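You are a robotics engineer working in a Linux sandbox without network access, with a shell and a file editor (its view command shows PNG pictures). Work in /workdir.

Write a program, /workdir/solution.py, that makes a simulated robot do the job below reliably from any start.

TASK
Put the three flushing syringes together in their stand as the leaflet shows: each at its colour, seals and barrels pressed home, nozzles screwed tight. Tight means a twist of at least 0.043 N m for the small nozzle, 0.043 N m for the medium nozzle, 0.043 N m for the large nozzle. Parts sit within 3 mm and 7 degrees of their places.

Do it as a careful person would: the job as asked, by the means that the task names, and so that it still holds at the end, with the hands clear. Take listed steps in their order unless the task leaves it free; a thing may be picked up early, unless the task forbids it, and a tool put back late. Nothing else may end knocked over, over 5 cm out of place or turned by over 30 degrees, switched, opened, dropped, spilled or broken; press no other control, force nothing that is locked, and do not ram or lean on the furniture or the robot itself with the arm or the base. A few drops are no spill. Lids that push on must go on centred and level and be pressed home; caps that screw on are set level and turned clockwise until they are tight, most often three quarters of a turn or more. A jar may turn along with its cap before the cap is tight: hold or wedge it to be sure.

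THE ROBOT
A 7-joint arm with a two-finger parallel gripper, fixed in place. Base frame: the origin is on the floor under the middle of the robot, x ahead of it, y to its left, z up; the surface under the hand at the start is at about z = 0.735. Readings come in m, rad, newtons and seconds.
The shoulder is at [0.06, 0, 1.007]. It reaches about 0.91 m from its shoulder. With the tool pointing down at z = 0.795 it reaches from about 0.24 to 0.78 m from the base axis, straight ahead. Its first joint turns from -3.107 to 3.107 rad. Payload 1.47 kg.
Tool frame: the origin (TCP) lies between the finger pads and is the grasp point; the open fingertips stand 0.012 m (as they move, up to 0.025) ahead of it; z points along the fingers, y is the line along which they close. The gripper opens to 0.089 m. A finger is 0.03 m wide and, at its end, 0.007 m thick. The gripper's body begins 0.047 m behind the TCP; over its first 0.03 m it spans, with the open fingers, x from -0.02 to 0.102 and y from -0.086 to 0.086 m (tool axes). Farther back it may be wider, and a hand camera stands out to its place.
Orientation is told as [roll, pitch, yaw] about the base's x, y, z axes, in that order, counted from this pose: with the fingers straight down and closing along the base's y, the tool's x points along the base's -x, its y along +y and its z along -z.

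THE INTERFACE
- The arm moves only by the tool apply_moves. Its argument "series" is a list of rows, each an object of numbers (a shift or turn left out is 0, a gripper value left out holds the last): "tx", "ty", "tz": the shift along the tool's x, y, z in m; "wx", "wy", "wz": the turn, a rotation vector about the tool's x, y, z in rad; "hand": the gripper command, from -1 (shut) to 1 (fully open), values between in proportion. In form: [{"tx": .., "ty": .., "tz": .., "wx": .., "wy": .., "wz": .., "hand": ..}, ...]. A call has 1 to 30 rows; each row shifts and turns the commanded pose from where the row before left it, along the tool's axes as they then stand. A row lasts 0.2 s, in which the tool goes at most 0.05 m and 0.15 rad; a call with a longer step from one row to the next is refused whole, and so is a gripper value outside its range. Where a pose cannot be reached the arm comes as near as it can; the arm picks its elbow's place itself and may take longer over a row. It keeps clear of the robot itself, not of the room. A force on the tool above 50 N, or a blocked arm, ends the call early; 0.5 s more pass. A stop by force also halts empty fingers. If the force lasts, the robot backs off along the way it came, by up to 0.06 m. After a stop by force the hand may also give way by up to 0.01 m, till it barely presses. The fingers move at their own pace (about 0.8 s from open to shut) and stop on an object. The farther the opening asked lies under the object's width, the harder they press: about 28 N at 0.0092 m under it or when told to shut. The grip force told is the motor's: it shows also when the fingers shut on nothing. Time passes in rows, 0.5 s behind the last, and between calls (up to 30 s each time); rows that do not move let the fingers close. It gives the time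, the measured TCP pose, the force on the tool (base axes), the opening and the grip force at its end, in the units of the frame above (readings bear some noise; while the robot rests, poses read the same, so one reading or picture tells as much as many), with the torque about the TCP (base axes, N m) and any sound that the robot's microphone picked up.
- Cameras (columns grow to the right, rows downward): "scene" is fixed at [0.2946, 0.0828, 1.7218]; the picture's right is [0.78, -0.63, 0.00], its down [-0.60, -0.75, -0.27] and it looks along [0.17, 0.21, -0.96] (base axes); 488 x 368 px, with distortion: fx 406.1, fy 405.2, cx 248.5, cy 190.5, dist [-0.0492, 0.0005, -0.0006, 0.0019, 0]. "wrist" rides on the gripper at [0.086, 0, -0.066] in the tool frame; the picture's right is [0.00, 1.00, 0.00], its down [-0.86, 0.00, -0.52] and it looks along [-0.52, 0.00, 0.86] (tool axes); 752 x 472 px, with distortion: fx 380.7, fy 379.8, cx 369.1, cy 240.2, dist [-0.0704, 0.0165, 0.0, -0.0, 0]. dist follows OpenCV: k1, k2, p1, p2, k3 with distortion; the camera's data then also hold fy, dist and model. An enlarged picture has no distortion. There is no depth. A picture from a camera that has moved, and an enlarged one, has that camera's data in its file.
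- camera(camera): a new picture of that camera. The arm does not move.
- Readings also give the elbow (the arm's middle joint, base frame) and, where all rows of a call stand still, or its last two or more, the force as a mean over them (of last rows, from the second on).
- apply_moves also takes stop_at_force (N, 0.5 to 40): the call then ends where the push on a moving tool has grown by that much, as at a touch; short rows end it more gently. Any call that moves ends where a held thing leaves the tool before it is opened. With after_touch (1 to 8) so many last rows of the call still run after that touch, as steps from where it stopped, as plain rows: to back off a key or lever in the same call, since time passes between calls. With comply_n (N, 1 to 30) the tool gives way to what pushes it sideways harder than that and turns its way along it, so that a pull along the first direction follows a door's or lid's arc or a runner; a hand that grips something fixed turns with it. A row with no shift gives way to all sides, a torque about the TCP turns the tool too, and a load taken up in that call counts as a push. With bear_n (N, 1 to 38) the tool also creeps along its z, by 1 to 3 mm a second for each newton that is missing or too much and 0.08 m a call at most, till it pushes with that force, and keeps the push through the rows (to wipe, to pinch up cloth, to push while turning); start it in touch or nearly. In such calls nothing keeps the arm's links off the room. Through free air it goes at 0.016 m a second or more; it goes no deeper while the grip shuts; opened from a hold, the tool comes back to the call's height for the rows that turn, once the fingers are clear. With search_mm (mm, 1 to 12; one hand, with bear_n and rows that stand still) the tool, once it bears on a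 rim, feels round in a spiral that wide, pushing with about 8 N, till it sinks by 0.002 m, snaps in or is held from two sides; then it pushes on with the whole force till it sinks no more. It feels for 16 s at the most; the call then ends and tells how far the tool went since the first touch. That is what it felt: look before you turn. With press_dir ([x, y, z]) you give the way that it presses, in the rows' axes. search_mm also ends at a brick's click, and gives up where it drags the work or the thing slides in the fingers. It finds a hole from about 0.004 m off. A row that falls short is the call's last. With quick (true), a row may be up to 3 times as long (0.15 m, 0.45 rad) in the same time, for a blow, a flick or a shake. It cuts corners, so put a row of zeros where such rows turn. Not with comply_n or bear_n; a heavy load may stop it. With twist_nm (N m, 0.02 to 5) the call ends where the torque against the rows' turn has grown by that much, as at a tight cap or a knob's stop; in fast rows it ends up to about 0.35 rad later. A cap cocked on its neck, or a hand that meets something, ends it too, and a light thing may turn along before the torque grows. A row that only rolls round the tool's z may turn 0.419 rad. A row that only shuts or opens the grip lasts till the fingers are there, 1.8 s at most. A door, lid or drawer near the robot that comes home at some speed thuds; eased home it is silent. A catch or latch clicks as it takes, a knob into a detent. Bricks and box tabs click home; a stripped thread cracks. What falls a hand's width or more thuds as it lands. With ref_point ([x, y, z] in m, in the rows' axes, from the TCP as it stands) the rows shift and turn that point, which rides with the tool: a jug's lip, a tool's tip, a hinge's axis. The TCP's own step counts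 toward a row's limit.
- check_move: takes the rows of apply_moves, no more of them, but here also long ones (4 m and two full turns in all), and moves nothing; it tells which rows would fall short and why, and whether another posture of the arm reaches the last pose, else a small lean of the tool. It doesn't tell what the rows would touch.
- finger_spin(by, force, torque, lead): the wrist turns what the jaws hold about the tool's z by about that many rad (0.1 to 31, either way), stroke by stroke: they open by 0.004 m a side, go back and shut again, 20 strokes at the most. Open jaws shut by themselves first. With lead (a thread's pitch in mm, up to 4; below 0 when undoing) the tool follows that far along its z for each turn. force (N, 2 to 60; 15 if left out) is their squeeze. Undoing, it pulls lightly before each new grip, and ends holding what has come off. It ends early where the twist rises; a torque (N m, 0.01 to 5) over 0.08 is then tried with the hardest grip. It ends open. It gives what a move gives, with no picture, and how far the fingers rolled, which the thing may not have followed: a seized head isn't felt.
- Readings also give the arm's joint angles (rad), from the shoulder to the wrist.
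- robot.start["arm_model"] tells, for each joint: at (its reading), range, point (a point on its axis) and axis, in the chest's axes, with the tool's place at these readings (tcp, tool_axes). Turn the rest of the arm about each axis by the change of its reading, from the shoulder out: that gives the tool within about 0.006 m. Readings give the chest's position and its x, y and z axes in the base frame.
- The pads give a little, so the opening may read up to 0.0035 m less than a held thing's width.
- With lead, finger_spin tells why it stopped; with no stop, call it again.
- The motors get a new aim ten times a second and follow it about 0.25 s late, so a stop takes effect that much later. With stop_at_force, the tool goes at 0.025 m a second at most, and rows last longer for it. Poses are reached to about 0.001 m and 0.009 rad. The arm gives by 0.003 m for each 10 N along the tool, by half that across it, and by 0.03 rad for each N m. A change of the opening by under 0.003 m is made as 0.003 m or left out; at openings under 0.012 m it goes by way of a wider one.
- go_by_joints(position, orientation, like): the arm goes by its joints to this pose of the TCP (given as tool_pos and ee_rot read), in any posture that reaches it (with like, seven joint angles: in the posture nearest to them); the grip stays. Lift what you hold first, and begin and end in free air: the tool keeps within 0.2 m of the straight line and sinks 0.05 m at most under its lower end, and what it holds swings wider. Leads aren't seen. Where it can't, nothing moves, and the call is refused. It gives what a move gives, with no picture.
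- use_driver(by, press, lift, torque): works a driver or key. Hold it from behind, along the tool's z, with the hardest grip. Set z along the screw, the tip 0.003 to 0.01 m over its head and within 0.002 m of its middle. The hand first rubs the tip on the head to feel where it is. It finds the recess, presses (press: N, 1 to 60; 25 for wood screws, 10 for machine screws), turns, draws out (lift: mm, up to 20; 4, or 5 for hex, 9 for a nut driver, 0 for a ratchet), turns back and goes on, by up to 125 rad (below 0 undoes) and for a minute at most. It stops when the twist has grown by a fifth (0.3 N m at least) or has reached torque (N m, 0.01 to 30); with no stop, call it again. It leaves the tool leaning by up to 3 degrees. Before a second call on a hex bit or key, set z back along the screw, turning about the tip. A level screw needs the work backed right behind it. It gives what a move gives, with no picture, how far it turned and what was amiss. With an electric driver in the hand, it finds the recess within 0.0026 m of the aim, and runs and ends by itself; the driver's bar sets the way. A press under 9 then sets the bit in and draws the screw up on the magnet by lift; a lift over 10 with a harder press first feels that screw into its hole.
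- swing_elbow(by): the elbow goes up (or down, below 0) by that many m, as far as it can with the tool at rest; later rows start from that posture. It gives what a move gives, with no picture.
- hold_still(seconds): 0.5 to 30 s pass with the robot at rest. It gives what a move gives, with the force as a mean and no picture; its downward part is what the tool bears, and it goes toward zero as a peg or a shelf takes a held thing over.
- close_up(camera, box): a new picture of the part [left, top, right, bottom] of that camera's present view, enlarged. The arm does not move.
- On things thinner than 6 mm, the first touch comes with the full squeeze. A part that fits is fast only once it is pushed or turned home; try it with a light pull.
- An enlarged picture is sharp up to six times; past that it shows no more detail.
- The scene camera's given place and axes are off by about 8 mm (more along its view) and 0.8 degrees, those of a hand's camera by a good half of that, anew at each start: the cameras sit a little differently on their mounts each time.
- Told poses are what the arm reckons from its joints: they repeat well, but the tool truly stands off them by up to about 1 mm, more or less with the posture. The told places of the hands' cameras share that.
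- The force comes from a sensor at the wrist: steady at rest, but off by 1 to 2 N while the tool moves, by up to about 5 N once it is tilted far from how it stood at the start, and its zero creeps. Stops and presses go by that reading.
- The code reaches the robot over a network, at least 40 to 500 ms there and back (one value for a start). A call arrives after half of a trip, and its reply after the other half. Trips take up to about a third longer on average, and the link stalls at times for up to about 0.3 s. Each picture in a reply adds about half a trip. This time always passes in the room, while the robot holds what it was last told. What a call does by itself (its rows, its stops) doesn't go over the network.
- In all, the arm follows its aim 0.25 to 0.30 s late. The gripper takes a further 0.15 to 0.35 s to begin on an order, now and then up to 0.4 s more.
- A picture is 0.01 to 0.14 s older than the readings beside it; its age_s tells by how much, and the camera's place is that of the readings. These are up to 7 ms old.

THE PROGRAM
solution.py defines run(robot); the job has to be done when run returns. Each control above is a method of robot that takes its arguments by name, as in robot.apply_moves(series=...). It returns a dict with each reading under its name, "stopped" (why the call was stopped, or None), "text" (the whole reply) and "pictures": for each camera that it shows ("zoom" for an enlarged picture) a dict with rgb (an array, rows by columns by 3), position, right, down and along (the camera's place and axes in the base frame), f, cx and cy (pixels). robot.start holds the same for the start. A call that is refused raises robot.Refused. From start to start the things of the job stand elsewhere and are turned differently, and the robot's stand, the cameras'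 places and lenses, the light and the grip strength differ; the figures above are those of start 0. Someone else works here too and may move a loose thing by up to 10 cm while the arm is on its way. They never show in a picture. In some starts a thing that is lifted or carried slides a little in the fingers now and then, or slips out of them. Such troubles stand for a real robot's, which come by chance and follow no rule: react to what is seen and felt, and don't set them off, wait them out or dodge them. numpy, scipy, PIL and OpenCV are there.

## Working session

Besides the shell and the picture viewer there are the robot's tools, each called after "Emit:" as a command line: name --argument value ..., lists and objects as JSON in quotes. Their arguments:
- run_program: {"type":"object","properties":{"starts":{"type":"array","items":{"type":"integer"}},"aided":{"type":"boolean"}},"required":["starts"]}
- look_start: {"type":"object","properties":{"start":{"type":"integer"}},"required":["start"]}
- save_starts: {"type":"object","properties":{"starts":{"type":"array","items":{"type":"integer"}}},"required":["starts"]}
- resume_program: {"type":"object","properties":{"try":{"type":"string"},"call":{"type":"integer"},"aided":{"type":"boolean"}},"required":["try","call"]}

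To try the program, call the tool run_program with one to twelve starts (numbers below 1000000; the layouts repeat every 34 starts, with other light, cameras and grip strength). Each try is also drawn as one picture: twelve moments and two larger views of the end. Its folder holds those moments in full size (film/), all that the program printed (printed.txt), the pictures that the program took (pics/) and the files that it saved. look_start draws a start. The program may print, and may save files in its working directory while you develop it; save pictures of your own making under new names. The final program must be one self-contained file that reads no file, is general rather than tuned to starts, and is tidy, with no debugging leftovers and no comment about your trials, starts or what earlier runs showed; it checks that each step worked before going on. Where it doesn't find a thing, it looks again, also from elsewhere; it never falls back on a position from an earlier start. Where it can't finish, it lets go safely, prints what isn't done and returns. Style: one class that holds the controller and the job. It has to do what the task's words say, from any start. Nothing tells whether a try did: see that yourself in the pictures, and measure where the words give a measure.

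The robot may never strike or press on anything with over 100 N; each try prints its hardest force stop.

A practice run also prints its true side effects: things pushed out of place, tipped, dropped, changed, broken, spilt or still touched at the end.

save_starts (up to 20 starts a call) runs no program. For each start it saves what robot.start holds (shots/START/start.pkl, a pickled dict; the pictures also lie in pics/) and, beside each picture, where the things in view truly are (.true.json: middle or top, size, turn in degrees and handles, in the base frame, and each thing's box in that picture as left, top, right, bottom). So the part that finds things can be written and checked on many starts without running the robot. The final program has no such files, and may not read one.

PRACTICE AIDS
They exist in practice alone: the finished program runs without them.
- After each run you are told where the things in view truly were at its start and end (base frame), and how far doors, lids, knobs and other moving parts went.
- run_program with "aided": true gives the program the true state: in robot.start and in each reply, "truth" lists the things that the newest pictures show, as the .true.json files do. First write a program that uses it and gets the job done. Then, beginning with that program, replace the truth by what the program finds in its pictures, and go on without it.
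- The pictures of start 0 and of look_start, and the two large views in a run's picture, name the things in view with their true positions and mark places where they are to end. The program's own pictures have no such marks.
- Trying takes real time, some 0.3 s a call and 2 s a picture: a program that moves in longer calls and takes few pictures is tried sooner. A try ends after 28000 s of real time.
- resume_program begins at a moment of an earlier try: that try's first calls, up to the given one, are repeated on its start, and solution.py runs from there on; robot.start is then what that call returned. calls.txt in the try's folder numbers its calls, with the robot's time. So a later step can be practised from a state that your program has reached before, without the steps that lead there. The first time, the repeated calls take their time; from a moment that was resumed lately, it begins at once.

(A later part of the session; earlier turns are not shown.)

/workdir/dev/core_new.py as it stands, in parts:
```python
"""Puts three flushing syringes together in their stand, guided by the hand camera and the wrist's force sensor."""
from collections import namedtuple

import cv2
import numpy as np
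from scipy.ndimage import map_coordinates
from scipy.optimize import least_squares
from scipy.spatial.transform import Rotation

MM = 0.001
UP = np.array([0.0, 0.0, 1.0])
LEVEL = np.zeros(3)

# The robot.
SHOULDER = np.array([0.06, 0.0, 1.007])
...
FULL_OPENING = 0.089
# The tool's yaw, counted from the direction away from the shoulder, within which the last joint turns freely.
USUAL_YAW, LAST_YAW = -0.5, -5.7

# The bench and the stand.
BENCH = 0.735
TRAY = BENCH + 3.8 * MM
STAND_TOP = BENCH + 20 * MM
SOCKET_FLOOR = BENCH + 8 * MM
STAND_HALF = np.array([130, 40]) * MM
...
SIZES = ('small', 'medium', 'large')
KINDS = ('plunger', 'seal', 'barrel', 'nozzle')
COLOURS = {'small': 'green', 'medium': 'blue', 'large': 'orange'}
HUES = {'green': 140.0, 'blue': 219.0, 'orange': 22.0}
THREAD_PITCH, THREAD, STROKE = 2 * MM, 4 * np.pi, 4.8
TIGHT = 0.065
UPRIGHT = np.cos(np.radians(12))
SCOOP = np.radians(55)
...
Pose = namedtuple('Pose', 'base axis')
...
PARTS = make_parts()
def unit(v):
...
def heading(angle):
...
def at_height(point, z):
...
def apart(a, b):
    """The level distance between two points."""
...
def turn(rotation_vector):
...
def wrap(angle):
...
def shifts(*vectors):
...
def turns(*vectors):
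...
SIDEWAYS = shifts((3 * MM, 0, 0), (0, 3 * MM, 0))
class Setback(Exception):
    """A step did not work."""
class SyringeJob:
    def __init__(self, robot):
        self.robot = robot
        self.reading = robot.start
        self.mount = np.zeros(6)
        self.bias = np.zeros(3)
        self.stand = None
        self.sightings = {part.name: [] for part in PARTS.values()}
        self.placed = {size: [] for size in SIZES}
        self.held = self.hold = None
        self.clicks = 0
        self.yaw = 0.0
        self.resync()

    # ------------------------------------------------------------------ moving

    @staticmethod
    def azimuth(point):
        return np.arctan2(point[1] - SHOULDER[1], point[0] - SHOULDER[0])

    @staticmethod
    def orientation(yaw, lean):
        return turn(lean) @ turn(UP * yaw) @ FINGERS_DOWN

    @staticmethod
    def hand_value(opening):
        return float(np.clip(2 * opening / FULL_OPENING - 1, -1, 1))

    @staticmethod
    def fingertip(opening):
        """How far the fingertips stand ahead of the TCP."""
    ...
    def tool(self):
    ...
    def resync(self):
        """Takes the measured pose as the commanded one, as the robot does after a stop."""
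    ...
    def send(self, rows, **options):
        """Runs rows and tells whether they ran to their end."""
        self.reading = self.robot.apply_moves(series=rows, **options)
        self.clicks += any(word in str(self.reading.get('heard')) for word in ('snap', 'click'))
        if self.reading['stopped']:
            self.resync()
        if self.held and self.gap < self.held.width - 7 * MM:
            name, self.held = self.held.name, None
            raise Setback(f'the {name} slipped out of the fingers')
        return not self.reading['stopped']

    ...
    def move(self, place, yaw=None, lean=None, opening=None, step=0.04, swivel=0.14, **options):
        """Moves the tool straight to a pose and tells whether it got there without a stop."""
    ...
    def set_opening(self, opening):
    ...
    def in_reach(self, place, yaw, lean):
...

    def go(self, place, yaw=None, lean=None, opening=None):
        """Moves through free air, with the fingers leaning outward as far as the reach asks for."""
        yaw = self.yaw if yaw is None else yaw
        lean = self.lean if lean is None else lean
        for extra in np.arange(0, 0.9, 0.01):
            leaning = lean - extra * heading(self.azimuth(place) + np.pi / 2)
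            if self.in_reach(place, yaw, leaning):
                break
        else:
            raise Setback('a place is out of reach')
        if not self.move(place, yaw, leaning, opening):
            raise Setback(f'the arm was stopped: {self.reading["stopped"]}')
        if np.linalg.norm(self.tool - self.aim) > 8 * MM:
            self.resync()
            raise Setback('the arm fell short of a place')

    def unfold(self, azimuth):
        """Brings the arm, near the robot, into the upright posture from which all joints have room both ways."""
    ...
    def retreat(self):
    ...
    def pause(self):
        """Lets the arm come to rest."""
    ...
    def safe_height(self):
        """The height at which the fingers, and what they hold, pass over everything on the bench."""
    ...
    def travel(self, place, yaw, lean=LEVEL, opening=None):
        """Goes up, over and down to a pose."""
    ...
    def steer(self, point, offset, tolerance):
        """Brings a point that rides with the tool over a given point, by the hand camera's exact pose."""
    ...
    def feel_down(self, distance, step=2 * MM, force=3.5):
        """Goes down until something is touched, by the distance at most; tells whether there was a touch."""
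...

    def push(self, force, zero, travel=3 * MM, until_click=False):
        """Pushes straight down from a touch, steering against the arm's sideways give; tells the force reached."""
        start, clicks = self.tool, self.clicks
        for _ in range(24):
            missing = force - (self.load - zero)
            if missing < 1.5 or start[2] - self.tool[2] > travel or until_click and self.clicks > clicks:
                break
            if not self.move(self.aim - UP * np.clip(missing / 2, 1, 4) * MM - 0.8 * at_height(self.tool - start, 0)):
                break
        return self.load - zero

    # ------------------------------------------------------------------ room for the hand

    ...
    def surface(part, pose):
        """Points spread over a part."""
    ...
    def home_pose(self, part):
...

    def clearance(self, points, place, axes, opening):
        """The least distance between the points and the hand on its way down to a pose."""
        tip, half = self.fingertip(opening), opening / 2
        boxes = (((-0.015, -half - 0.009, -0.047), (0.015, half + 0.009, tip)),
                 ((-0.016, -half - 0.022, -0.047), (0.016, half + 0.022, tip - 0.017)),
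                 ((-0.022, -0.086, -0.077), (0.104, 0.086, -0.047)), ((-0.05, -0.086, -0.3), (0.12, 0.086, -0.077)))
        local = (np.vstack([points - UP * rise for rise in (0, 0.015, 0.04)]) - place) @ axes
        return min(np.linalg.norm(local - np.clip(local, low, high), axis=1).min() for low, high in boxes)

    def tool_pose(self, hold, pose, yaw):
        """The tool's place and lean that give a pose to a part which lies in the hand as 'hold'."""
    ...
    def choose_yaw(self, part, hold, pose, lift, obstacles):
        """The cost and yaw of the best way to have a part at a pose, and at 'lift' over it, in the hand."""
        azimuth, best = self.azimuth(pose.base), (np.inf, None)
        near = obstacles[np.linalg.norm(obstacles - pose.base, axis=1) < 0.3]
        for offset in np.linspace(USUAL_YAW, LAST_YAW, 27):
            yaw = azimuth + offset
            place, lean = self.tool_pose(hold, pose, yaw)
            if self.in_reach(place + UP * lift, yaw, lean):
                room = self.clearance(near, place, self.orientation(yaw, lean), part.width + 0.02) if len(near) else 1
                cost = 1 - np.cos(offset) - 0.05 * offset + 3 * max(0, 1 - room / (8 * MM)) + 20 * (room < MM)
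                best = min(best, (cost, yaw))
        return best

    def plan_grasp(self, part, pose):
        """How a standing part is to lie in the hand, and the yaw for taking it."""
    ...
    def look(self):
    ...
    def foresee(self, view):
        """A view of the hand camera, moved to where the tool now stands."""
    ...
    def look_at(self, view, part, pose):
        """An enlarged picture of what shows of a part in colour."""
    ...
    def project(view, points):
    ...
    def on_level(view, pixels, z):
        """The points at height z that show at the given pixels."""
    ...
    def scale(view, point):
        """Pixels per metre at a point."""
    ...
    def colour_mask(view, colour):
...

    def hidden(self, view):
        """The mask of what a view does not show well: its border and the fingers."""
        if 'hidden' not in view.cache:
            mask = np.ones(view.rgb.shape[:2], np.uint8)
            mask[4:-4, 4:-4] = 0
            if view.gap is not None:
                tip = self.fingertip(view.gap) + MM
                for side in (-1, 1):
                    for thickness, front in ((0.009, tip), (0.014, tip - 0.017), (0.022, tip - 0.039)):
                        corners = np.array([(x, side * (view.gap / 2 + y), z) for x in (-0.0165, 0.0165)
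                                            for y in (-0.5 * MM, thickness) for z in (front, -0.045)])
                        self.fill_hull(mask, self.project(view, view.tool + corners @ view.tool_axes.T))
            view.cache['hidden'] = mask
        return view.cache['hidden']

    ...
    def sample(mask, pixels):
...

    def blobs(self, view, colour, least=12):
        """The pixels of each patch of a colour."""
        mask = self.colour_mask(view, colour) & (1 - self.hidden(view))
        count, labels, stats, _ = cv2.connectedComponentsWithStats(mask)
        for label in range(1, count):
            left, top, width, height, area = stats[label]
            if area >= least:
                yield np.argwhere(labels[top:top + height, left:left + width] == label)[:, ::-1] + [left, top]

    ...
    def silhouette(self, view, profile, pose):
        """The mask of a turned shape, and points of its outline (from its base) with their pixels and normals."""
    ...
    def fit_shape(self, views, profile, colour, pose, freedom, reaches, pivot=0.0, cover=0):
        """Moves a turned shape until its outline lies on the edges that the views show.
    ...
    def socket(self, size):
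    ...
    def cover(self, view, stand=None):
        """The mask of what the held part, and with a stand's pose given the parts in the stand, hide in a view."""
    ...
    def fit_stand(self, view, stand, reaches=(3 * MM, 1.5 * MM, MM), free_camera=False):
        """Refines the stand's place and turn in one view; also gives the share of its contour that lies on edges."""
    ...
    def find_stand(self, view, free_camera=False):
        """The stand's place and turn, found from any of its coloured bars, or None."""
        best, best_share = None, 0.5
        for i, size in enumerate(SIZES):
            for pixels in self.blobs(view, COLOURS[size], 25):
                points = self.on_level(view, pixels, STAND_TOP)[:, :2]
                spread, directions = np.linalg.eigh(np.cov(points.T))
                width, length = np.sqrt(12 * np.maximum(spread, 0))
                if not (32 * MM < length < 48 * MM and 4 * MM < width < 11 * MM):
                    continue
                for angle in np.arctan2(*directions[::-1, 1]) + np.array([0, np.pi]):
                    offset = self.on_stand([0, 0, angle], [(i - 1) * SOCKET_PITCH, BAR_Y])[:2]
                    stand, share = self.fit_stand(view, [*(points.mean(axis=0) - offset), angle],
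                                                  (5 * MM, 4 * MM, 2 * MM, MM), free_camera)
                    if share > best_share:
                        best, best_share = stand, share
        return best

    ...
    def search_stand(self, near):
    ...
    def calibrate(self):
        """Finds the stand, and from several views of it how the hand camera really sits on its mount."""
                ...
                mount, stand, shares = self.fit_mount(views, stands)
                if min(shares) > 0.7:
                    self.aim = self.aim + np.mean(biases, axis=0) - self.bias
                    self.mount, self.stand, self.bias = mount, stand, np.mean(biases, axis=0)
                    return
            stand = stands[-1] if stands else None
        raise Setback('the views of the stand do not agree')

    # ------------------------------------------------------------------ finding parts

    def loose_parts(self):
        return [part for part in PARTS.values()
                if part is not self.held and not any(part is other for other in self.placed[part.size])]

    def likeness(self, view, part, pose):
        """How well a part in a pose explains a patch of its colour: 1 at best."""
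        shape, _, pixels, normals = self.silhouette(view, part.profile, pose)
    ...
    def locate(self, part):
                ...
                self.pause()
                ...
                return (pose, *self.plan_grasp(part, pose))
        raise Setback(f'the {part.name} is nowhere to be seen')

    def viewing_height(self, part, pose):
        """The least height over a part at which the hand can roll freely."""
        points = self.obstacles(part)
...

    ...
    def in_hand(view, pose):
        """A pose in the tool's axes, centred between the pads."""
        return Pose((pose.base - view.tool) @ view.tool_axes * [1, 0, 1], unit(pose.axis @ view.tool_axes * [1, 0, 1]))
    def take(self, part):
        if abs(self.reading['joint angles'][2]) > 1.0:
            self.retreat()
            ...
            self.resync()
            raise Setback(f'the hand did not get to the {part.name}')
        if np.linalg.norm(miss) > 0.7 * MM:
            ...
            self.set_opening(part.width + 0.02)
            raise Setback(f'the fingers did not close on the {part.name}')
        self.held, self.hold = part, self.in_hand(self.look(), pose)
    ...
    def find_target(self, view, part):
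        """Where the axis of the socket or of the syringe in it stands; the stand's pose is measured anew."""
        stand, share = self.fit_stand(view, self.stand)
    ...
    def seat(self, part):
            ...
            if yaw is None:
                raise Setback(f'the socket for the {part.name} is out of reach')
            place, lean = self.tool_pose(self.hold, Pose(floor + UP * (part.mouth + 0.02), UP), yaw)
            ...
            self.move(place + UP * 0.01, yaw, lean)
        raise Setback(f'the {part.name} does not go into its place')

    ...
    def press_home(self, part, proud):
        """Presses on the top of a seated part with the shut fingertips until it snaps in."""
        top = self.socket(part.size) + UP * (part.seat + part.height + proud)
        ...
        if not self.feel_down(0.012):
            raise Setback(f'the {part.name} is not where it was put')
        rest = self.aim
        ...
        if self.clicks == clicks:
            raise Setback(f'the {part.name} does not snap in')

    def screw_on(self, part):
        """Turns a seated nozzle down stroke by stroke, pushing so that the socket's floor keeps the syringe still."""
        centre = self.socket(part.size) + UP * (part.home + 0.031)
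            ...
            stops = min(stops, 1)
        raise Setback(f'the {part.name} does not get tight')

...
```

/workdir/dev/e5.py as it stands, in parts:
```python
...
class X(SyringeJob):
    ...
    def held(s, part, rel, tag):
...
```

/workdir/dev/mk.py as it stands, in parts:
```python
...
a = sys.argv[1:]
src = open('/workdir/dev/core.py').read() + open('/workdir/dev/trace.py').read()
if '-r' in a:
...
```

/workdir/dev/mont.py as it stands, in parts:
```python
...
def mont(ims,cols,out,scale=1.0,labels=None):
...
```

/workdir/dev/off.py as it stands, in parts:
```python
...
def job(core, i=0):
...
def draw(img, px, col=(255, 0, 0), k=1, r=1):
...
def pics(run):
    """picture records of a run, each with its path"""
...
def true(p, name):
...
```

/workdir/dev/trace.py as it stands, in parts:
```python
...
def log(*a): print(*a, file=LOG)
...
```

```bash
cd /workdir/dev && cat > tail_new.py <<'EOF'
    # ------------------------------------------------------------------ finding parts

    def loose_parts(self):
        return [part for part in PARTS.values()
                if part is not self.held and not any(part is other for other in self.placed[part.size])]

    def ground(self, point):
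        """The height of what a thing at a point rests on."""
        flat = (at_height(point, 0) - at_height(self.stand, 0)) @ turn(UP * self.stand[2])
        return STAND_TOP if (abs(flat[:2]) < STAND_HALF).all() else TRAY

    def is_seated(self, part, pose):
        """Whether a part in a pose rests on what takes it."""
        play = 0.025 if part.kind == 'barrel' else 2.5 * MM
        return (pose.axis[2] > UPRIGHT and apart(pose.base, self.socket(part.size)) < 3 * MM
                and part.home - 3 * MM < pose.base[2] - SOCKET_FLOOR < part.seat + play)

    def coloured(self, view, part, pose):
        """The mask of what shows of a part in its colour."""
        mask = self.silhouette(view, part.profile, pose)[0] & (1 - self.hidden(view))
        return mask & (1 - self.silhouette(view, part.body[2:], pose)[0]) if part.kind == 'barrel' else mask

    def rate(self, view, part, pose, freedom):
        """Fits a part to a view from a first guess; gives a score, which is 1 at best, and the pose."""
        pose, share = self.fit_shape([view], part.profile, part.colour, pose, freedom, (5 * MM, 2.5 * MM, 1.2 * MM),
                                     part.middle)
        _, _, pixels, normals = self.silhouette(view, part.profile, pose)
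        colour, inside = self.colour_mask(view, part.colour), self.coloured(view, part, pose)
        shown = ~self.sample(self.hidden(view), pixels)
        if shown.mean() < 0.6 or not inside.any():
            return 0.0, pose
        spill = self.sample(colour, (pixels + (1.5 + 1.5 * MM * self.scale(view, pose.base)) * normals)[shown]).mean()
        return 0.6 * ((colour & inside).sum() / inside.sum() - spill) + 0.4 * share, pose

    def lay_over(self, view, part, pixels, axis):
        """Lays a part with a given axis over a patch of its colour; gives their overlap and the pose."""
        lift = part.middle if axis[2] else 0.9 * part.profile[:, 1].max()
        centre = pixels.mean(axis=0)
        level = self.ground(self.on_level(view, centre, STAND_TOP + lift)[0]) + lift
        pose = Pose(self.on_level(view, centre, level)[0] - part.middle * axis, axis)
        for _ in range(2):
            shape = self.coloured(view, part, pose)
            moments = cv2.moments(shape)
            if apart(pose.base, SHOULDER) > 0.88 or not 0.4 * moments['m00'] < len(pixels) < 2.2 * moments['m00']:
                return 0.0, pose
            middle = np.array([moments['m10'], moments['m01']]) / moments['m00']
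            seen, drawn = self.on_level(view, [centre, middle], level)
            pose = Pose(pose.base + seen - drawn, axis)
        common = self.sample(shape, pixels).sum()
        return common / (len(pixels) + moments['m00'] - common), pose

    @staticmethod
    def anyhow(pose, rise):
        """The freedom of a part that may lie or lean in any way."""
        across = unit(np.cross(pose.axis, [0.001, 0, 1]))
        return 3 * np.array(SIDEWAYS + shifts(UP * rise) + turns(0.06 * across, 0.1 * np.cross(across, pose.axis)))

    def matches(self, view, part, pixels, fallen):
        """Scores and poses of a part that would explain a patch of its colour: standing, and if asked also lying."""
        overlap, pose = self.lay_over(view, part, pixels, UP)
        if overlap:
            yield self.rate(view, part, pose, 3 * np.array(SIDEWAYS))
        if fallen:
            longest = np.linalg.eigh(np.cov(self.on_level(view, pixels, TRAY)[:, :2].T))[1][:, 1]
            guesses = [self.lay_over(view, part, pixels, heading(np.arctan2(*longest[::-1]) + angle))
                       for angle in np.arange(8) * np.pi / 4]
            for overlap, pose in sorted(guesses, key=FIRST)[-2:]:
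                if overlap > 0.3:
                    score, pose = self.rate(view, part, pose, self.anyhow(pose, MM))
                    yield score - 0.05, pose

    def spot(self, view, fallen=False):
        """Notes the loose parts that a view shows, if asked also those that fell, and gives their poses by name."""
        found, seen = [], {}
        for colour in (*HUES, 'black'):
            parts = [part for part in self.loose_parts() if part.colour == colour]
            for pixels in self.blobs(view, colour) if parts else ():
                options = [(*entry, part) for part in parts for entry in self.matches(view, part, pixels, fallen)]
                found += sorted(options, key=FIRST)[-1:]
        for part in self.loose_parts() if fallen else ():
            if len(self.placed[part.size]) == KINDS.index(part.kind):
                seated = Pose(self.socket(part.size) + UP * part.seat, UP)
                found.append((*self.rate(view, part, seated, 0.2 * np.array(SIDEWAYS + shifts(UP * 0.02))), part))
        for score, pose, part in sorted(found, key=FIRST):
            if score > 0.6:
                seen[part.name] = score, pose
        for name, (score, pose) in seen.items():
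            others = [entry for entry in self.sightings[name] if apart(entry[1].base, pose.base) > 0.015]
            self.sightings[name] = sorted(others + [(score, pose)], key=FIRST, reverse=True)
        return {name: pose for name, (_, pose) in seen.items()}

    def survey(self, fallen=False):
        """Looks over the bench beside the stand, for the parts and for plain ground to set a part down on."""
        grid = np.mgrid[-0.3:0.9:4 * MM, -0.5:0.9:4 * MM].reshape(2, -1).T
        grid, plain = np.c_[grid, np.full(len(grid), TRAY)], False
        for offset in (-0.4, 0.1, 0.6):
            place = at_height(SHOULDER + 0.48 * heading(self.azimuth(self.stand) + offset), 1.0)
            self.travel(place, self.azimuth(place) + USUAL_YAW, opening=FULL_OPENING)
            view = self.look()
            self.spot(view, fallen)
            plain |= ~self.sample(self.hidden(view) | self.edge_mask(view), self.project(view, grid))
        if self.work_area is None:
            places = [entries[0][1].base for entries in self.sightings.values() if entries] + [self.stand]
            self.work_area = Delaunay([(place + 0.035 * heading(angle))[:2] for place in places for angle in range(6)])
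        self.plain = grid[:, :2], plain & (self.work_area.find_simplex(grid[:, :2]) >= 0)

    def viewing_height(self, part, pose, place):
        """The least height over a part at which the hand can roll freely."""
        points = self.obstacles(part)
        distances = np.linalg.norm((points - place)[:, :2], axis=1)
        return max(self.surface(part, pose)[:, 2].max() + 0.05, points[distances < 0.08, 2].max(initial=0) + 0.04,
                   points[distances < 0.17, 2].max(initial=0) - 0.025)

    def inspect(self, part, pose, offset):
        """The pose of a part that stands or lies about as given, from views from two sides; None if it isn't there."""
        middle = pose.base + part.middle * pose.axis
        place = at_height(middle, self.viewing_height(part, pose, middle) + 0.025)
        self.travel(place, self.azimuth(place) + offset, opening=FULL_OPENING)
        views = []
        for yaw in (self.yaw, self.yaw - 1.5):
            self.move(self.aim, yaw, swivel=0.3)
            self.pause()
            views.append(self.look())
        guesses = [(view, self.spot(view, fallen=True).get(part.name, pose)) for view in views]
        return self.fit_fallen(part, [(view, seen if apart(seen.base + part.middle * seen.axis, middle) < 0.04 else pose)
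                                      for view, seen in guesses])

    def fit_fallen(self, part, guesses):
        """The pose that fits several views best, from a guess for each view; None if none fits."""
        views, fits = [view for view, _ in guesses], []
        for view, guess in guesses:
            ray = view.place - guess.base - part.middle * guess.axis
            for rise in (-8 * MM, 0, 8 * MM):
                fits.append(self.fit_shape(views, part.profile, part.colour,
                                           Pose(guess.base + ray * rise / ray[2], guess.axis),
                                           self.anyhow(guess, 2 * MM), (5 * MM, 3 * MM, 1.5 * MM, MM), part.middle))
        pose, share = max(fits, key=SECOND)
        if share < 0.4:
            return None
        if pose.axis[2] > UPRIGHT:
            return Pose(pose.base + part.middle * (pose.axis - UP), UP)
        if part.kind == 'barrel':
            ways = (pose, Pose(pose.base + 2 * part.middle * pose.axis, -pose.axis))
            pose, _ = max((self.fit_shape(views, part.body[2:], 'clear', way, 0.3 * self.anyhow(way, MM)[3:],
                                          (5 * MM, 3 * MM, 1.5 * MM, MM), part.middle) for way in ways), key=SECOND)
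        return pose

    def shows_hole(self, views, part, pose):
        """Whether the face that a standing seal turns up is the one with the hole."""
        ring, ratios = np.array([heading(angle) for angle in np.arange(24) * np.pi / 12]), []
        for view in views:
            light = cv2.GaussianBlur(view.rgb.astype(np.float32), (0, 0), 2).mean(axis=2)
            inner, outer = (np.median(map_coordinates(
                light, self.project(view, pose.base + UP * part.height + radius * ring).T[::-1], order=1))
                for radius in (1.5 * MM, part.width / 2 - 3.5 * MM))
            ratios.append(inner / (outer + 1e-6))
        return np.mean(ratios) < 0.72

    def measure(self, part, pose, trusted):
        """The exact pose of a part that stands about as given, from close by; None if it doesn't stand there."""
        hold, yaw = self.plan_grasp(part, pose)
        place, lean = self.tool_pose(hold, pose, yaw)
        other_yaw = yaw + (-1.3 if yaw - self.azimuth(place) > -3 else 1.3)
        self.travel(at_height(place, self.safe_height()), other_yaw, lean, part.width + 0.02)
        view = self.look()
        seen = pose if trusted else self.spot(view).get(part.name)
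        if seen is None or apart(seen.base, pose.base) > 0.012:
            return None
        self.go(at_height(place, self.viewing_height(part, seen, place)), other_yaw, lean)
        views = []
        for view_yaw in (other_yaw, yaw):
            self.move(self.aim, view_yaw, swivel=0.3)
            self.pause()
            views.append(self.look_at(self.foresee(view), part, seen))
        pose, share = self.fit_shape(views, part.profile, part.colour, seen, SIDEWAYS + shifts(UP * 5 * MM),
                                     (4 * MM, 2 * MM, MM, 0.6 * MM))
        if share < 0.4:
            return None
        if part.kind == 'seal' and self.shows_hole(views, part, pose):
            return Pose(pose.base + UP * part.height, -UP)
        return pose

    def locate(self, part, fallen):
        """Finds a part and measures its pose; it is taken to stand unless it fell or doesn't show up that way."""
        near, lookouts, tried = self.aim, None, []
        for _ in range(40):
            fresh = [entry for entry in self.sightings[part.name]
                     if sum(apart(entry[1].base, place) < 0.015 for place in tried) < 3]
            if not fresh:
                lookouts, fallen = lookouts or self.lookouts(near), True
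                view = next(lookouts, None)
                if view is None:
                    break
                self.spot(view, fallen)
                continue
            guess = fresh[0][1]
            near, fallen = guess.base, fallen or guess.axis[2] < UPRIGHT or len(tried) > 1
            pose = self.inspect(part, guess, USUAL_YAW - 1.6 * (len(tried) % 3)) if fallen else guess
            if pose is not None and pose.axis[2] > UPRIGHT and not self.is_seated(part, pose):
                pose = self.measure(part, pose, trusted=fallen)
            if pose is not None:
                self.sightings[part.name] = [(1.0, pose)]
                return pose
            self.sightings[part.name] = [entry for entry in self.sightings[part.name] if entry is not fresh[0]]
            tried.append(near)
        raise Setback(f'the {part.name} is nowhere to be seen')

    # ------------------------------------------------------------------ taking and setting down

    def held_pose(self, view):
        return Pose(view.tool + view.tool_axes @ self.hold.base, view.tool_axes @ self.hold.axis)

    @staticmethod
    def in_hand(view, pose):
        """A pose in the tool's axes, centred between the pads."""
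        return Pose((pose.base - view.tool) @ view.tool_axes * [1, 0, 1], unit(pose.axis @ view.tool_axes * [1, 0, 1]))

    def grip(self, part, pose, width, place):
        """Lowers the open hand to a place, closes it on a part that is so wide there, and lifts the part a little."""
        if not self.move(place, step=5 * MM, stop_at_force=4):
            place = self.tool + UP * 2.5 * MM if np.linalg.norm(self.tool - place) < 5 * MM else place
            self.move(self.aim + UP * 2.5 * MM)
        miss = place - self.look().tool
        if np.linalg.norm(miss) > 5 * MM:
            self.resync()
            raise Setback(f'the hand did not get to the {part.name}')
        if np.linalg.norm(miss) > 0.7 * MM:
            self.move(self.aim + miss)
        self.set_opening(0)
        if abs(self.gap - width + MM) > 3 * MM:
            raise Setback(f'the fingers did not close on the {part.name}')
        self.held, self.hold, self.hold_gap = part, self.in_hand(self.look(), pose), self.gap
        self.sightings[part.name] = []
        self.move(self.aim + UP * 0.015)

    def take(self, part, pose):
        """Picks up a standing part."""
        hold, yaw = self.plan_grasp(part, pose)
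        place, lean = self.tool_pose(hold, pose, yaw)
        if abs(yaw - self.yaw) > 0.3:
            self.travel(at_height(place, pose.base[2] + part.height + 0.05), yaw, lean)
        self.go(at_height(place, pose.base[2] + part.height + 0.034), yaw, lean)
        self.grip(part, pose, part.width, place)

    def let_go(self):
        self.held = None
        self.move(self.aim + UP * 0.5 * MM)
        self.set_opening(self.hold_gap + 0.017)

    def plan_side_grasp(self, part, pose, tilt, obstacles):
        """The cost, width, place, yaw and lean of the best grip on a fallen part, with the camera's side raised."""
        azimuth, plans = self.azimuth(pose.base), [(np.inf,)]
        floor = max(self.surface(part, pose)[:, 2].min(), BENCH)
        toward_top = np.arctan2(pose.axis[1], pose.axis[0]) - azimuth
        offsets = YAWS if abs(pose.axis[2]) > UPRIGHT else (toward_top + np.array([0, 0 if tilt else np.pi])) % -TURN
        heights = part.height * np.array([0.72, 0.56, 0.4]) if part.height > 0.05 else [6.5 * MM]
        for offset, (rank, height) in product(set(offsets), enumerate(heights)):
            if abs(offset + np.pi) > (0.75 if tilt else 2.8):
                continue
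            yaw, width = azimuth + offset, 2 * np.interp(height, *part.body.T)
            point = pose.base + height * pose.axis
            lean = self.reaching(point + UP * 0.035, yaw, self.tilted(yaw, -tilt))
            axes = self.orientation(yaw, lean)
            place = point - axes @ [-0.01 * np.sin(tilt), 0, 0.017 + 0.004 * np.sin(tilt)]
            place[2] = max(place[2], floor + 2.5 * MM + abs(axes[2]) @ [0.015, width / 2 + 0.01, self.fingertip(width)])
            cost = self.crowding(obstacles, place, axes, width + 0.016) + 0.3 * rank
            cost += abs(offset + np.pi) + 20 * max(0, 0.5 - apart(point, SHOULDER)) if tilt else -0.1 * np.cos(offset)
            plans.append((cost, width, place, yaw, lean))
        return min(plans, key=FIRST)

    def plan_set_down(self, tilt):
        """The place, yaw and lean at which the held part touches plain, free ground, with the hand tilted as given."""
        part, obstacles, (grid, plain) = self.held, self.obstacles(), self.plain
        things, rough, plans = cKDTree(obstacles[:, :2]), cKDTree(grid[~plain]), []
        for spot, offset in product(grid[plain][::23], YAWS[::2]):
            yaw = self.azimuth(spot) + offset
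            lean = self.tilted(yaw, tilt)
            axes = self.orientation(yaw, lean)
            base, axis = axes @ self.hold.base, axes @ self.hold.axis
            line = base + np.outer(np.linspace(0, part.height, 7), axis)
            radii = np.interp(np.linspace(0, part.height, 7), *part.body.T)
            place = at_height(spot - line[3, :2], TRAY - (line[:, 2] - radii * np.hypot(*axis[:2])).min())
            if self.in_reach(place + UP * 0.02, yaw, lean):
                cost = (20 * np.clip(1 - (things.query((place + line)[:, :2])[0] - radii) / 0.025, 0, 1).max()
                        + 10 * np.clip(1 - (rough.query((place + line)[:, :2])[0] - radii) / 0.012, 0, 1).mean()
                        + 10 * abs(apart(spot, SHOULDER) - 0.54)
                        + (1 - np.cos(offset) if tilt else abs(wrap(np.arctan2(*-axis[1::-1]) - self.azimuth(spot)))))
                plans.append((cost, place, yaw, lean, Pose(place + base, axis)))
        best = [(np.inf,)]
        for cost, place, yaw, lean, pose in sorted(plans, key=FIRST)[:300]:
            cost += self.crowding(obstacles, place, self.orientation(yaw, lean), self.hold_gap + 0.017)
            if pose.axis[2] < 0.5:
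                cost += min(self.plan_side_grasp(part, pose, SCOOP, obstacles)[0], 30)
            best.append((cost, place, yaw, lean))
        cost, *plan = min(best, key=FIRST)
        if not plan:
            raise Setback(f'there is no room to set the {part.name} down')
        return plan

    def set_down(self, tilt):
        """Sets the held part down on free ground, with the camera's side of the hand lowered by an angle."""
        part = self.held
        place, yaw, lean = self.plan_set_down(tilt)
        self.travel(place + UP * 0.04, yaw, lean)
        self.feel_down(0.025, step=5 * MM, force=4) or self.feel_down(0.03)
        pose = self.held_pose(self.look())
        self.let_go()
        self.sightings[part.name] = [(1.0, pose if pose.axis[2] < 0.5 else Pose(at_height(pose.base, TRAY), UP))]
        self.move(self.aim + UP * 0.03, step=0.01)

    def turn_up(self, part, pose):
        """Turns a fallen part a quarter turn toward upright, or lays it where the hand has the room for that."""
        obstacles = self.obstacles(part)
        cost, *plan = self.plan_side_grasp(part, pose, SCOOP, obstacles)
        scooping = cost < 4 and pose.axis[2] < 0.5
        if not scooping:
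            cost, *plan = self.plan_side_grasp(part, pose, 0, obstacles)
        width, place, yaw, lean = plan
        self.travel(at_height(place, self.safe_height()), yaw, lean, width + 0.016)
        self.go(at_height(place, self.safe_height() - 0.02), yaw, lean)
        self.grip(part, pose, width, place)
        self.set_down(min(self.pitch(), 0.8 if part.height > 0.05 else 0.47) if scooping else 0)

    def pitch(self):
        """The angle by which the camera's side of the hand has to go down for the held part to be upright."""
        return np.arctan2(-self.hold.axis[0], -self.hold.axis[2]) % TURN if self.hold.axis[0] < -0.3 else np.arcsin(
            -self.hold.axis[0])

    # ------------------------------------------------------------------ putting together

    def check_hold(self, view):
        """Measures whether the part has slid in the fingers, and takes note of it."""
        part, pose, axes = self.held, self.held_pose(view), view.tool_axes
        close = self.look_at(view, part, pose)
        sliding = shifts(-pose.axis * 5 * MM)
        (slid, share), (turned, better) = (
            self.fit_shape([close], part.profile, part.colour, pose, freedom, (6 * MM, 3 * MM, 1.5 * MM, 0.7 * MM),
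                           pivot=part.grip - 0.017)
            for freedom in (sliding, sliding + turns(axes[:, 1] * 0.03) + shifts(axes[:, 0] * 0.1 * MM)))
        if np.linalg.norm(slid.base - pose.base) > 1.5 * MM and max(share, better) > 0.3:
            self.hold = self.in_hand(view, turned if better > share + 0.15 else slid)

    def find_target(self, view, part):
        """Where the axis of the socket or of the syringe in it stands; the stand's pose is measured anew."""
        stand, share = self.fit_stand(view, self.stand)
        if share < 0.45:
            self.stand = self.search_stand(self.stand)
            return None
        self.stand = stand
        target = self.socket(part.size)
        if part.kind != 'plunger':
            below = PARTS['barrel' if part.kind == 'nozzle' else 'plunger', part.size]
            pose, share = self.fit_shape([view], below.profile[2 if below.kind == 'plunger' else 0:], below.colour,
                                         self.home_pose(below), SIDEWAYS, (2 * MM, MM, 0.7 * MM), cover=self.cover(view))
            if share > 0.4 and apart(pose.base, target) < 3 * MM:
                target = at_height((pose.base + target) / 2, SOCKET_FLOOR)
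        return target

    def seat(self, part):
        """Carries the held part to its syringe and lowers it until it rests there; gives its pose then."""
        for nudge in ((0, 0), (0, 0), (1.5, 0), (-1.5, 0), (0, 1.5), (0, -1.5), (3, 0), (-3, 0)):
            floor = self.socket(part.size)
            _, yaw = self.choose_yaw(part, self.hold, Pose(floor + UP * part.seat, UP),
                                     part.mouth - part.seat + 0.02, self.obstacles(part))
            if yaw is None:
                raise Setback(f'the socket for the {part.name} is out of reach')
            above, lean = self.tool_pose(self.hold, Pose(floor + UP * (part.mouth + 0.02), UP), yaw)
            (self.go if apart(above, self.aim) < 0.01 else self.travel)(above, yaw, lean)
            self.pause()
            view = self.look()
            self.check_hold(view)
            target = self.find_target(view, part)
            if target is None:
                continue
            target = target + turn(UP * yaw) @ [*nudge, 0] * MM
            place, lean = self.tool_pose(self.hold, Pose(target + UP * (part.mouth + 3 * MM), UP), yaw)
            self.go(place, yaw, lean)
            self.steer(target, self.hold.base, 0.5 * MM)
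            way = part.mouth - part.seat + 9 * MM
            touched = self.feel_down(min(0.016, way), force=7 if part.kind == 'barrel' else 3.5)
            touched = touched or self.feel_down(self.aim[2] - place[2] + way, 4 * MM, 4.5)
            pose = Pose(at_height(target, self.held_pose(self.look()).base[2]), UP)
            if touched and self.is_seated(part, Pose(at_height(floor, pose.base[2]), UP)):
                return pose
            self.move(at_height(self.aim, above[2]), step=0.02)
        raise Setback(f'the {part.name} does not go into its place')

    def press_home(self, part, pose):
        """Presses on the top of a seated part with the shut fingertips until it snaps in."""
        top = at_height(self.socket(part.size), pose.base[2] + part.height)
        tip = UP * self.fingertip(0)
        self.go(top + tip + UP * 0.012, lean=LEVEL)
        self.set_opening(0)
        self.go(top + tip + UP * 0.004, lean=LEVEL)
        self.steer(top, tip, 1.2 * MM)
        zero = self.load
        if not self.feel_down(0.012):
            raise Setback(f'the {part.name} is not where it was put')
        rest = self.aim
        self.push(46, zero, pose.base[2] - SOCKET_FLOOR - part.home + 5 * MM)
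        self.move(rest + UP * 0.003, step=0.01)
        if not self.snapped:
            raise Setback(f'the {part.name} does not snap in')

    def screw_on(self, part):
        """Turns a seated nozzle down stroke by stroke, pushing so that the socket's floor keeps the syringe still."""
        centre = self.socket(part.size) + UP * (part.home + 0.031)
        first, stops = self.azimuth(centre) + USUAL_YAW, 0
        self.go(at_height(centre, max(centre[2], self.aim[2])), lean=LEVEL, opening=part.width + 0.014)
        for _ in range(7):
            self.go(centre, lean=LEVEL)
            self.move(self.aim, first, swivel=0.4)
            self.steer(centre, np.zeros(3), 0.7 * MM)
            self.set_opening(0)
            if abs(self.gap - part.width + MM) > 3 * MM:
                raise Setback(f'the {part.name} is not where it was put')
            zero, rest = self.load, self.aim
            while self.yaw > first - STROKE + 0.4 and stops < 3:
                self.push(4 if self.turned < 1 else 16 if self.turned < THREAD + 3 else 21, zero)
                before, angle = self.yaw, min(self.yaw - first + STROKE, 0.8 if stops else STROKE)
                if stops:
                    free = self.move(self.aim, before - angle, swivel=0.04, twist_nm=TIGHT)
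                else:
                    free = self.move(self.aim - UP * THREAD_PITCH * angle / TURN, before - angle,
                                     swivel=0.25 if self.turned < 9 else 0.17, twist_nm=TIGHT)
                self.turned += before - self.yaw
                stops = 0 if free else stops + 1
                if not free:
                    self.move(at_height(rest, self.aim[2]), lean=LEVEL)
            self.move(at_height(rest, self.tool[2]))
            self.set_opening(part.width + 0.014)
            if stops >= 3 and self.turned > THREAD - 1:
                return
            stops = min(stops, 1)
        raise Setback(f'the {part.name} does not get tight')

    # ------------------------------------------------------------------ the job

    def advance(self, part, fallen):
        """Finds a part and brings it as far as it can go from there; tells whether it is then fast in its place."""
        if abs(self.reading['joint angles'][2]) > 1.0:
            self.retreat()
            self.unfold(self.azimuth(self.stand))
        pose = self.locate(part, fallen)
        if pose.axis[2] < UPRIGHT:
            self.turn_up(part, pose)
            return False
        if not self.is_seated(part, pose):
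            self.take(part, pose)
            self.snapped, self.turned = False, 0.0
            pose = self.seat(part)
            self.let_go()
            self.sightings[part.name] = [(1.0, pose)]
        if part.kind == 'nozzle':
            self.screw_on(part)
        elif part.kind != 'plunger' and not self.snapped:
            self.press_home(part, pose)
        self.sightings[part.name] = []
        self.placed[part.size].append(part)
        self.rise()
        return True

    def free_hand(self):
        """Empties the hand after a setback and takes it up, clear of everything."""
        self.pause()
        if self.held:
            self.set_down(self.pitch() if -self.hold.axis[2] > 0.6 else 0)
        else:
            self.set_opening(self.gap + 0.014)
            self.move(self.aim + UP * 0.005)
        self.rise()

    def mount_part(self, part):
        """Gets a part fast in its place, starting anew from what is seen whenever a step fails."""
        self.snapped, self.turned, trouble = False, 0.0, None
        for attempt in range(14):
            try:
                if trouble:
                    self.free_hand()
                    self.spot(self.look(), fallen=True)
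                    self.survey(fallen=True)
                    trouble = None
                if self.advance(part, fallen=attempt > 0):
                    return
            except Setback as setback:
                trouble = setback
                print(f'Trying again: {setback}.')
        raise trouble or Setback(f'the {part.name} does not stay upright')

    def run(self):
        try:
            self.calibrate()
            self.survey()
            for kind, size in product(KINDS, SIZES):
                self.mount_part(PARTS[kind, size])
        except (Setback, self.robot.Refused) as trouble:
            left = ', '.join(part.name for part in PARTS.values() if len(self.placed[part.size]) <= KINDS.index(part.kind))
            print(f'Not done, as {trouble}. Still to be put in place: {left}.')
        else:
            print('All three syringes are put together.')
        for step in (self.free_hand, self.free_hand, self.retreat) if self.held else (self.retreat,):
            try:
                step()
            except (Setback, self.robot.Refused) as trouble:
                print(f'While clearing the hand away: {trouble}.')


def run(robot):
    SyringeJob(robot).run()
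EOF
python3 - <<'EOF'
s = open('/workdir/dev/core_new.py').read()
def rep(a, b, n=1):
    global s
    assert s.count(a) == n, (s.count(a), a)
    s = s.replace(a, b)
s = s[:s.index("    # ------------------------------------------------------------------ finding parts")] + open('/workdir/dev/tail_new.py').read()
rep("from collections import namedtuple\n", "from collections import namedtuple\nfrom itertools import product\nfrom operator import itemgetter\n")
rep("from scipy.spatial.transform", "from scipy.spatial import Delaunay, cKDTree\nfrom scipy.spatial.transform")
rep("MM = 0.001\n", "MM = 0.001\nTURN = 2 * np.pi\nFIRST, SECOND = itemgetter(0), itemgetter(1)\n")
rep("USUAL_YAW, LAST_YAW = -0.5, -5.7\n", "USUAL_YAW = -0.5\nYAWS = np.linspace(USUAL_YAW, -5.7, 27)\n")
rep("for offset in np.linspace(USUAL_YAW, LAST_YAW, 27):", "for offset in YAWS:")
rep("""        self.held = self.hold = None
        self.clicks = 0
""", """        self.work_area = self.plain = None
        self.held = self.hold = self.hold_gap = None
        self.snapped, self.turned = False, 0.0
""")
rep("        self.clicks += any(", "        self.snapped |= any(")
rep("self.gap < self.held.width - 7 * MM:", "self.gap < 0.55 * self.hold_gap:")
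rep("""    def go(self, place, yaw=None, lean=None, opening=None):
        \"\"\"Moves through free air, with the fingers leaning outward as far as the reach asks for.\"\"\"
        yaw = self.yaw if yaw is None else yaw
        lean = self.lean if lean is None else lean
        for extra in np.arange(0, 0.9, 0.01):
            leaning = lean - extra * heading(self.azimuth(place) + np.pi / 2)
            if self.in_reach(place, yaw, leaning):
                break
        else:
            raise Setback('a place is out of reach')
        if not self.move(place, yaw, leaning, opening):
""", """    def reaching(self, place, yaw, lean):
        \"\"\"A lean, with the fingers turned outward by as much more as the reach asks for.\"\"\"
        for extra in np.arange(0, 0.9, 0.01):
            leaning = lean + self.tilted(self.azimuth(place), extra)
            if self.in_reach(place, yaw, leaning):
                return leaning
        raise Setback('a place is out of reach')

    def go(self, place, yaw=None, lean=None, opening=None):
        \"\"\"Moves through free air.\"\"\"
        yaw = self.yaw if yaw is None else yaw
        if not self.move(place, yaw, self.reaching(place, yaw, self.lean if lean is None else lean), opening):
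""")
rep("""    @staticmethod
    def hand_value(""", """    @staticmethod
    def tilted(yaw, tilt):
        \"\"\"The lean that lowers the camera's side of the hand by an angle.\"\"\"
        return -tilt * heading(yaw + np.pi / 2)

    @staticmethod
    def hand_value(""")
rep("""    def push(self, force, zero, travel=3 * MM, until_click=False):
        \"\"\"Pushes straight down from a touch, steering against the arm's sideways give; tells the force reached.\"\"\"
        start, clicks = self.tool, self.clicks
""", """    def push(self, force, zero, travel=3 * MM):
        \"\"\"Pushes straight down from a touch up to a force or a snap, steering against the arm's sideways give.\"\"\"
        start, snapped = self.tool, self.snapped
""")
rep("or until_click and self.clicks > clicks:", "or self.snapped > snapped:")
rep("""                break
        return self.load - zero
""", """                break
""")
rep("""    def clearance(self, points, place, axes, opening):
        \"\"\"The least distance between the points and the hand on its way down to a pose.\"\"\"
""", """    def crowding(self, points, place, axes, opening):
        \"\"\"A cost that grows as the hand comes near the points on its way down to a pose.\"\"\"
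        points = np.vstack([points[np.linalg.norm(points - place, axis=1) < 0.3], [place - UP]])
""")
rep("""        return min(np.linalg.norm(local - np.clip(local, low, high), axis=1).min() for low, high in boxes)
""", """        room = min(np.linalg.norm(local - np.clip(local, low, high), axis=1).min() for low, high in boxes)
        return 3 * max(0, 1 - room / (8 * MM)) + 20 * (room < MM)
""")
rep("""        near = obstacles[np.linalg.norm(obstacles - pose.base, axis=1) < 0.3]
""", "")
rep("""                room = self.clearance(near, place, self.orientation(yaw, lean), part.width + 0.02) if len(near) else 1
                cost = 1 - np.cos(offset) - 0.05 * offset + 3 * max(0, 1 - room / (8 * MM)) + 20 * (room < MM)
                best = min(best, (cost, yaw))
""", """                cost = self.crowding(obstacles, place, self.orientation(yaw, lean), part.width + 0.02)
                best = min(best, (cost + 1 - np.cos(offset) - 0.05 * offset, yaw))
""")
rep("def blobs(self, view, colour, least=12):", "def blobs(self, view, colour):")
rep("if area >= least:", "if area >= 25:")
rep("self.blobs(view, COLOURS[size], 25)", "self.blobs(view, COLOURS[size])")
rep("""    def hidden(self, view):""", """    @staticmethod
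    def edge_mask(view):
        light = np.log(cv2.GaussianBlur(view.rgb.astype(np.float32), (0, 0), 1.2).mean(axis=2) + 20)
        return cv2.dilate((np.hypot(*np.gradient(light)) > 0.02).astype(np.uint8), np.ones((3, 3), np.uint8))

    def hidden(self, view):""")
open('/workdir/dev/core.py', 'w').write(s)
EOF
rm core_new.py; python3 -c "import core" && cat > t_fall.py <<'EOF'
import off, core, glob, os, cv2, numpy as np, sys, time, pickle
from core import *
from mont import mont
np.set_printoptions(precision=1, suppress=True, linewidth=200)
byname = {q.name: q for q in PARTS.values()}
ims = []; labs = []
for r in sorted(glob.glob('/workdir/runs/' + sys.argv[1] + '*')):
    run = os.path.basename(r); L = off.pics(run); j = off.job(core)
    for name in dict.fromkeys(p['tag'][6:] for p in L if p['tag'].startswith('lying')):
        ps = [p for p in L if p['tag'] == 'lying ' + name and p['cam'] == 'wrist'][:2]; part = byname[name]
        vs = [off.view(core, j, p) for p in ps]; t = off.true(ps[1], name) or off.true(ps[0], name); t0 = time.time()
        g = []
        for v in vs:
            j.sightings = {n: [] for n in byname}; seen = j.spot(v, True).get(name); g.append((j.sightings[name][0][0] if seen else 0, seen))
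        t1 = time.time(); c = np.array(t['centre'])
        err = lambda p: (p.base + p.axis * part.height / 2 - c) * 1000
        ok = [p for _, p in g if p is not None and np.linalg.norm(p.base + p.axis * part.middle - c) < 0.075]
        pose = j.fit_fallen(part, [(v, p if p is not None and any(p is q for q in ok) else ok[0]) for v, (_, p) in zip(vs, g)]) if ok else None
        print(run[-1], name, 'tilt', t['tilt'], ' '.join('%.2f %s' % (s, p and err(p).round()) for s, p in g), '->', pose and (err(pose), round(np.degrees(np.arccos(pose.axis[2])))), 'cpu %.1f %.1f' % (t1 - t0, time.time() - t1))
        if pose:
            v = vs[0]; im = cv2.resize(v.rgb[..., ::-1], None, fx=2, fy=2); px = j.silhouette(v, part.body, pose)[2]; off.draw(im, px, (0, 0, 255), 2); m = (j.project(v, c) * 2).astype(int); m = np.maximum(m, 170)
            ims.append(im[m[1] - 170:m[1] + 170, m[0] - 170:m[0] + 170]); labs.append(run[-1] + name)
mont(ims, 6, '/tmp/m.png', 0.9, labs)
EOF
python3 t_fall.py 024 | sed 's/array//g'
```

```text
1 large plunger tilt 95 0.89 [ 1. -1.  0.] 0.83 [ 1. -2.  0.] -> (([ 0.8, -1.4,  0.3]), 95) cpu 4.4 0.4
1 small barrel tilt 93 0.00 None 0.00 None -> None cpu 3.8 0.0
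1 medium nozzle tilt 90 0.87 [ 1. -1.  1.] 0.89 [ 1. -1.  0.] -> (([ 1.5, -1.4, -0.8]), 87) cpu 7.0 0.3
2 small plunger tilt 94 0.84 [-0. -0. -4.] 0.70 [-1. -1. -1.] -> (([-0.8, -0.7, -1.3]), 93) cpu 4.7 0.4
2 small barrel tilt 93 0.82 [-17.  56.   9.] 0.00 None -> None cpu 4.4 0.0
2 medium nozzle tilt 64 0.89 [-2. -0.  3.] 0.89 [-1.  1.  3.] -> (([-1.1, -0.4,  0.4]), 63) cpu 4.1 0.3
3 medium plunger tilt 0 0.93 [ 1. -0. -1.] 0.92 [ 1. -0. -1.] -> (([ 1. , -0.2, -0.8]), 0) cpu 6.9 0.3
3 medium seal tilt 180 0.00 None 0.00 None -> None cpu 7.2 0.0
3 medium nozzle tilt 90 0.91 [-1. -1.  4.] 0.87 [ 1. -1.  0.] -> (([ 1. , -0.6,  0.1]), 87) cpu 6.2 0.3
4 small plunger tilt 80 0.76 [ 1.  2. -1.] 0.78 [ 2.  1. -5.] -> (([ 1.1,  1.9, -0.9]), 80) cpu 5.9 0.4
4 medium barrel tilt 0 0.85 [ 0.  2. -0.] 0.81 [-0.  2. -0.] -> (([-0.3,  2. ,  1.6]), 0) cpu 4.3 0.3
4 small nozzle tilt 90 0.86 [ 2.  2. -6.] 0.83 [ 0.  0. -6.] -> (([ 0.3,  1.8, -0.6]), 94) cpu 4.5 0.4
5 medium plunger tilt 96 0.89 [ 0.  2. -2.] 0.90 [-0.  0. -3.] -> (([-0.3,  1.3, -0.3]), 95) cpu 7.0 0.4
5 large seal tilt 0 0.97 [-1.  1.  4.] 0.97 [-0.  2.  4.] -> (([0.3, 1.5, 0.7]), 0) cpu 6.4 0.2
5 small barrel tilt 0 0.84 [-0.  1. -1.] 0.82 [-0.  1. -1.] -> (([-0.6,  1.4,  0.7]), 0) cpu 3.9 0.2
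7 small plunger tilt 94 0.78 [ 3.  1. -5.] 0.77 [ 2. -2. -4.] -> (([ 1.1, -0.4, -0.9]), 94) cpu 5.8 0.4
7 medium barrel tilt 93 0.65 [ 5. -4. -6.] 0.78 [ 1. -2. -3.] -> (([ 1.1, -1.1, -0.3]), 92) cpu 6.9 0.4
7 large nozzle tilt 69 0.90 [-0. -1.  4.] 0.82 [ 1. -1. -1.] -> (([ 1.2, -0.3,  0.4]), 66) cpu 6.9 0.4
```

```bash
cd /workdir/dev && cat > t_f2.py <<'EOF'
import off, core, glob, os, cv2, numpy as np, sys, time, pickle
from core import *
from mont import mont
np.set_printoptions(precision=2, suppress=True, linewidth=200)
byname = {q.name: q for q in PARTS.values()}
ims = []
for run, name in (('024_start1', 'small barrel'), ('024_start2', 'small barrel'), ('024_start3', 'medium seal')):
    L = off.pics(run); j = off.job(core); part = byname[name]
    for p in [p for p in L if p['tag'] == 'lying ' + name and p['cam'] == 'wrist'][:2]:
        v = off.view(core, j, p); t = off.true(p, name); c = np.array(t['centre']); m = j.project(v, c)
        im = v.rgb[..., ::-1].copy(); mk = j.colour_mask(v, part.colour); im2 = im.copy(); im2[mk > 0] = (255, 0, 255); im2[j.hidden(v) > 0] //= 2
        m = np.maximum(m.astype(int), 130); ims += [cv2.resize(i[m[1] - 130:m[1] + 130, m[0] - 130:m[0] + 130], None, fx=1.5, fy=1.5) for i in (im, im2)]
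        for px in j.blobs(v, part.colour):
            if np.linalg.norm(px.mean(0) - m) < 130: print(run, name, px.mean(0), len(px), [(round(s, 2), q.axis) for s, q in j.matches(v, part, px, True)])
mont(ims, 4, '/tmp/m.png', 1.0)
EOF
python3 t_f2.py | sed 's/array//g; s/np.float64//g'
```

```text
024_start1 small barrel [319.28  72.38] 669 [((0.2), ([0., 0., 1.]))]
024_start1 small barrel [281.52 147.72] 195 [((0.51), ([-0.6 , -0.79,  0.1 ])), ((0.54), ([ 0.6,  0.8, -0.1]))]
024_start1 small barrel [265.7 176.6] 520 [((0.15), ([0., 0., 1.]))]
024_start1 small barrel [316.09 231.92] 209 [((0.54), ([ 0.59,  0.8 , -0.08]))]
024_start2 small barrel [336.77 104.99] 389 [((0.15), ([0., 0., 1.])), ((0.54), ([0.87, 0.47, 0.13])), ((0.77), ([-0.89, -0.46,  0.05]))]
024_start2 small barrel [331.14 256.33] 521 [((0.16), ([0., 0., 1.]))]
024_start2 small barrel [291.9  182.17] 209 [((0.53), ([ 0.91,  0.36, -0.23]))]
024_start2 small barrel [448.75 230.58] 502 [((0.12), ([0., 0., 1.])), ((0.36), ([-0.73, -0.68,  0.06]))]
024_start3 medium seal [386.02 151.53] 3154 []
024_start3 medium seal [444.85  93.6 ] 179 []
024_start3 medium seal [303.82 223.9 ] 775 [((0.08), ([0., 0., 1.]))]
024_start3 medium seal [475.84 226.78] 646 [((0.62), ([0., 0., 1.])), ((0.63), ([ 0.93, -0.31, -0.19])), ((0.64), ([-0.67,  0.72, -0.16]))]
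024_start3 medium seal [318.85  72.75] 292 []
024_start3 medium seal [248.92 119.45] 172 []
024_start3 medium seal [381.04 155.75] 2316 [((0.42), ([0., 0., 1.]))]
024_start3 medium seal [414.48 236.61] 983 [((0.09), ([0., 0., 1.]))]
```

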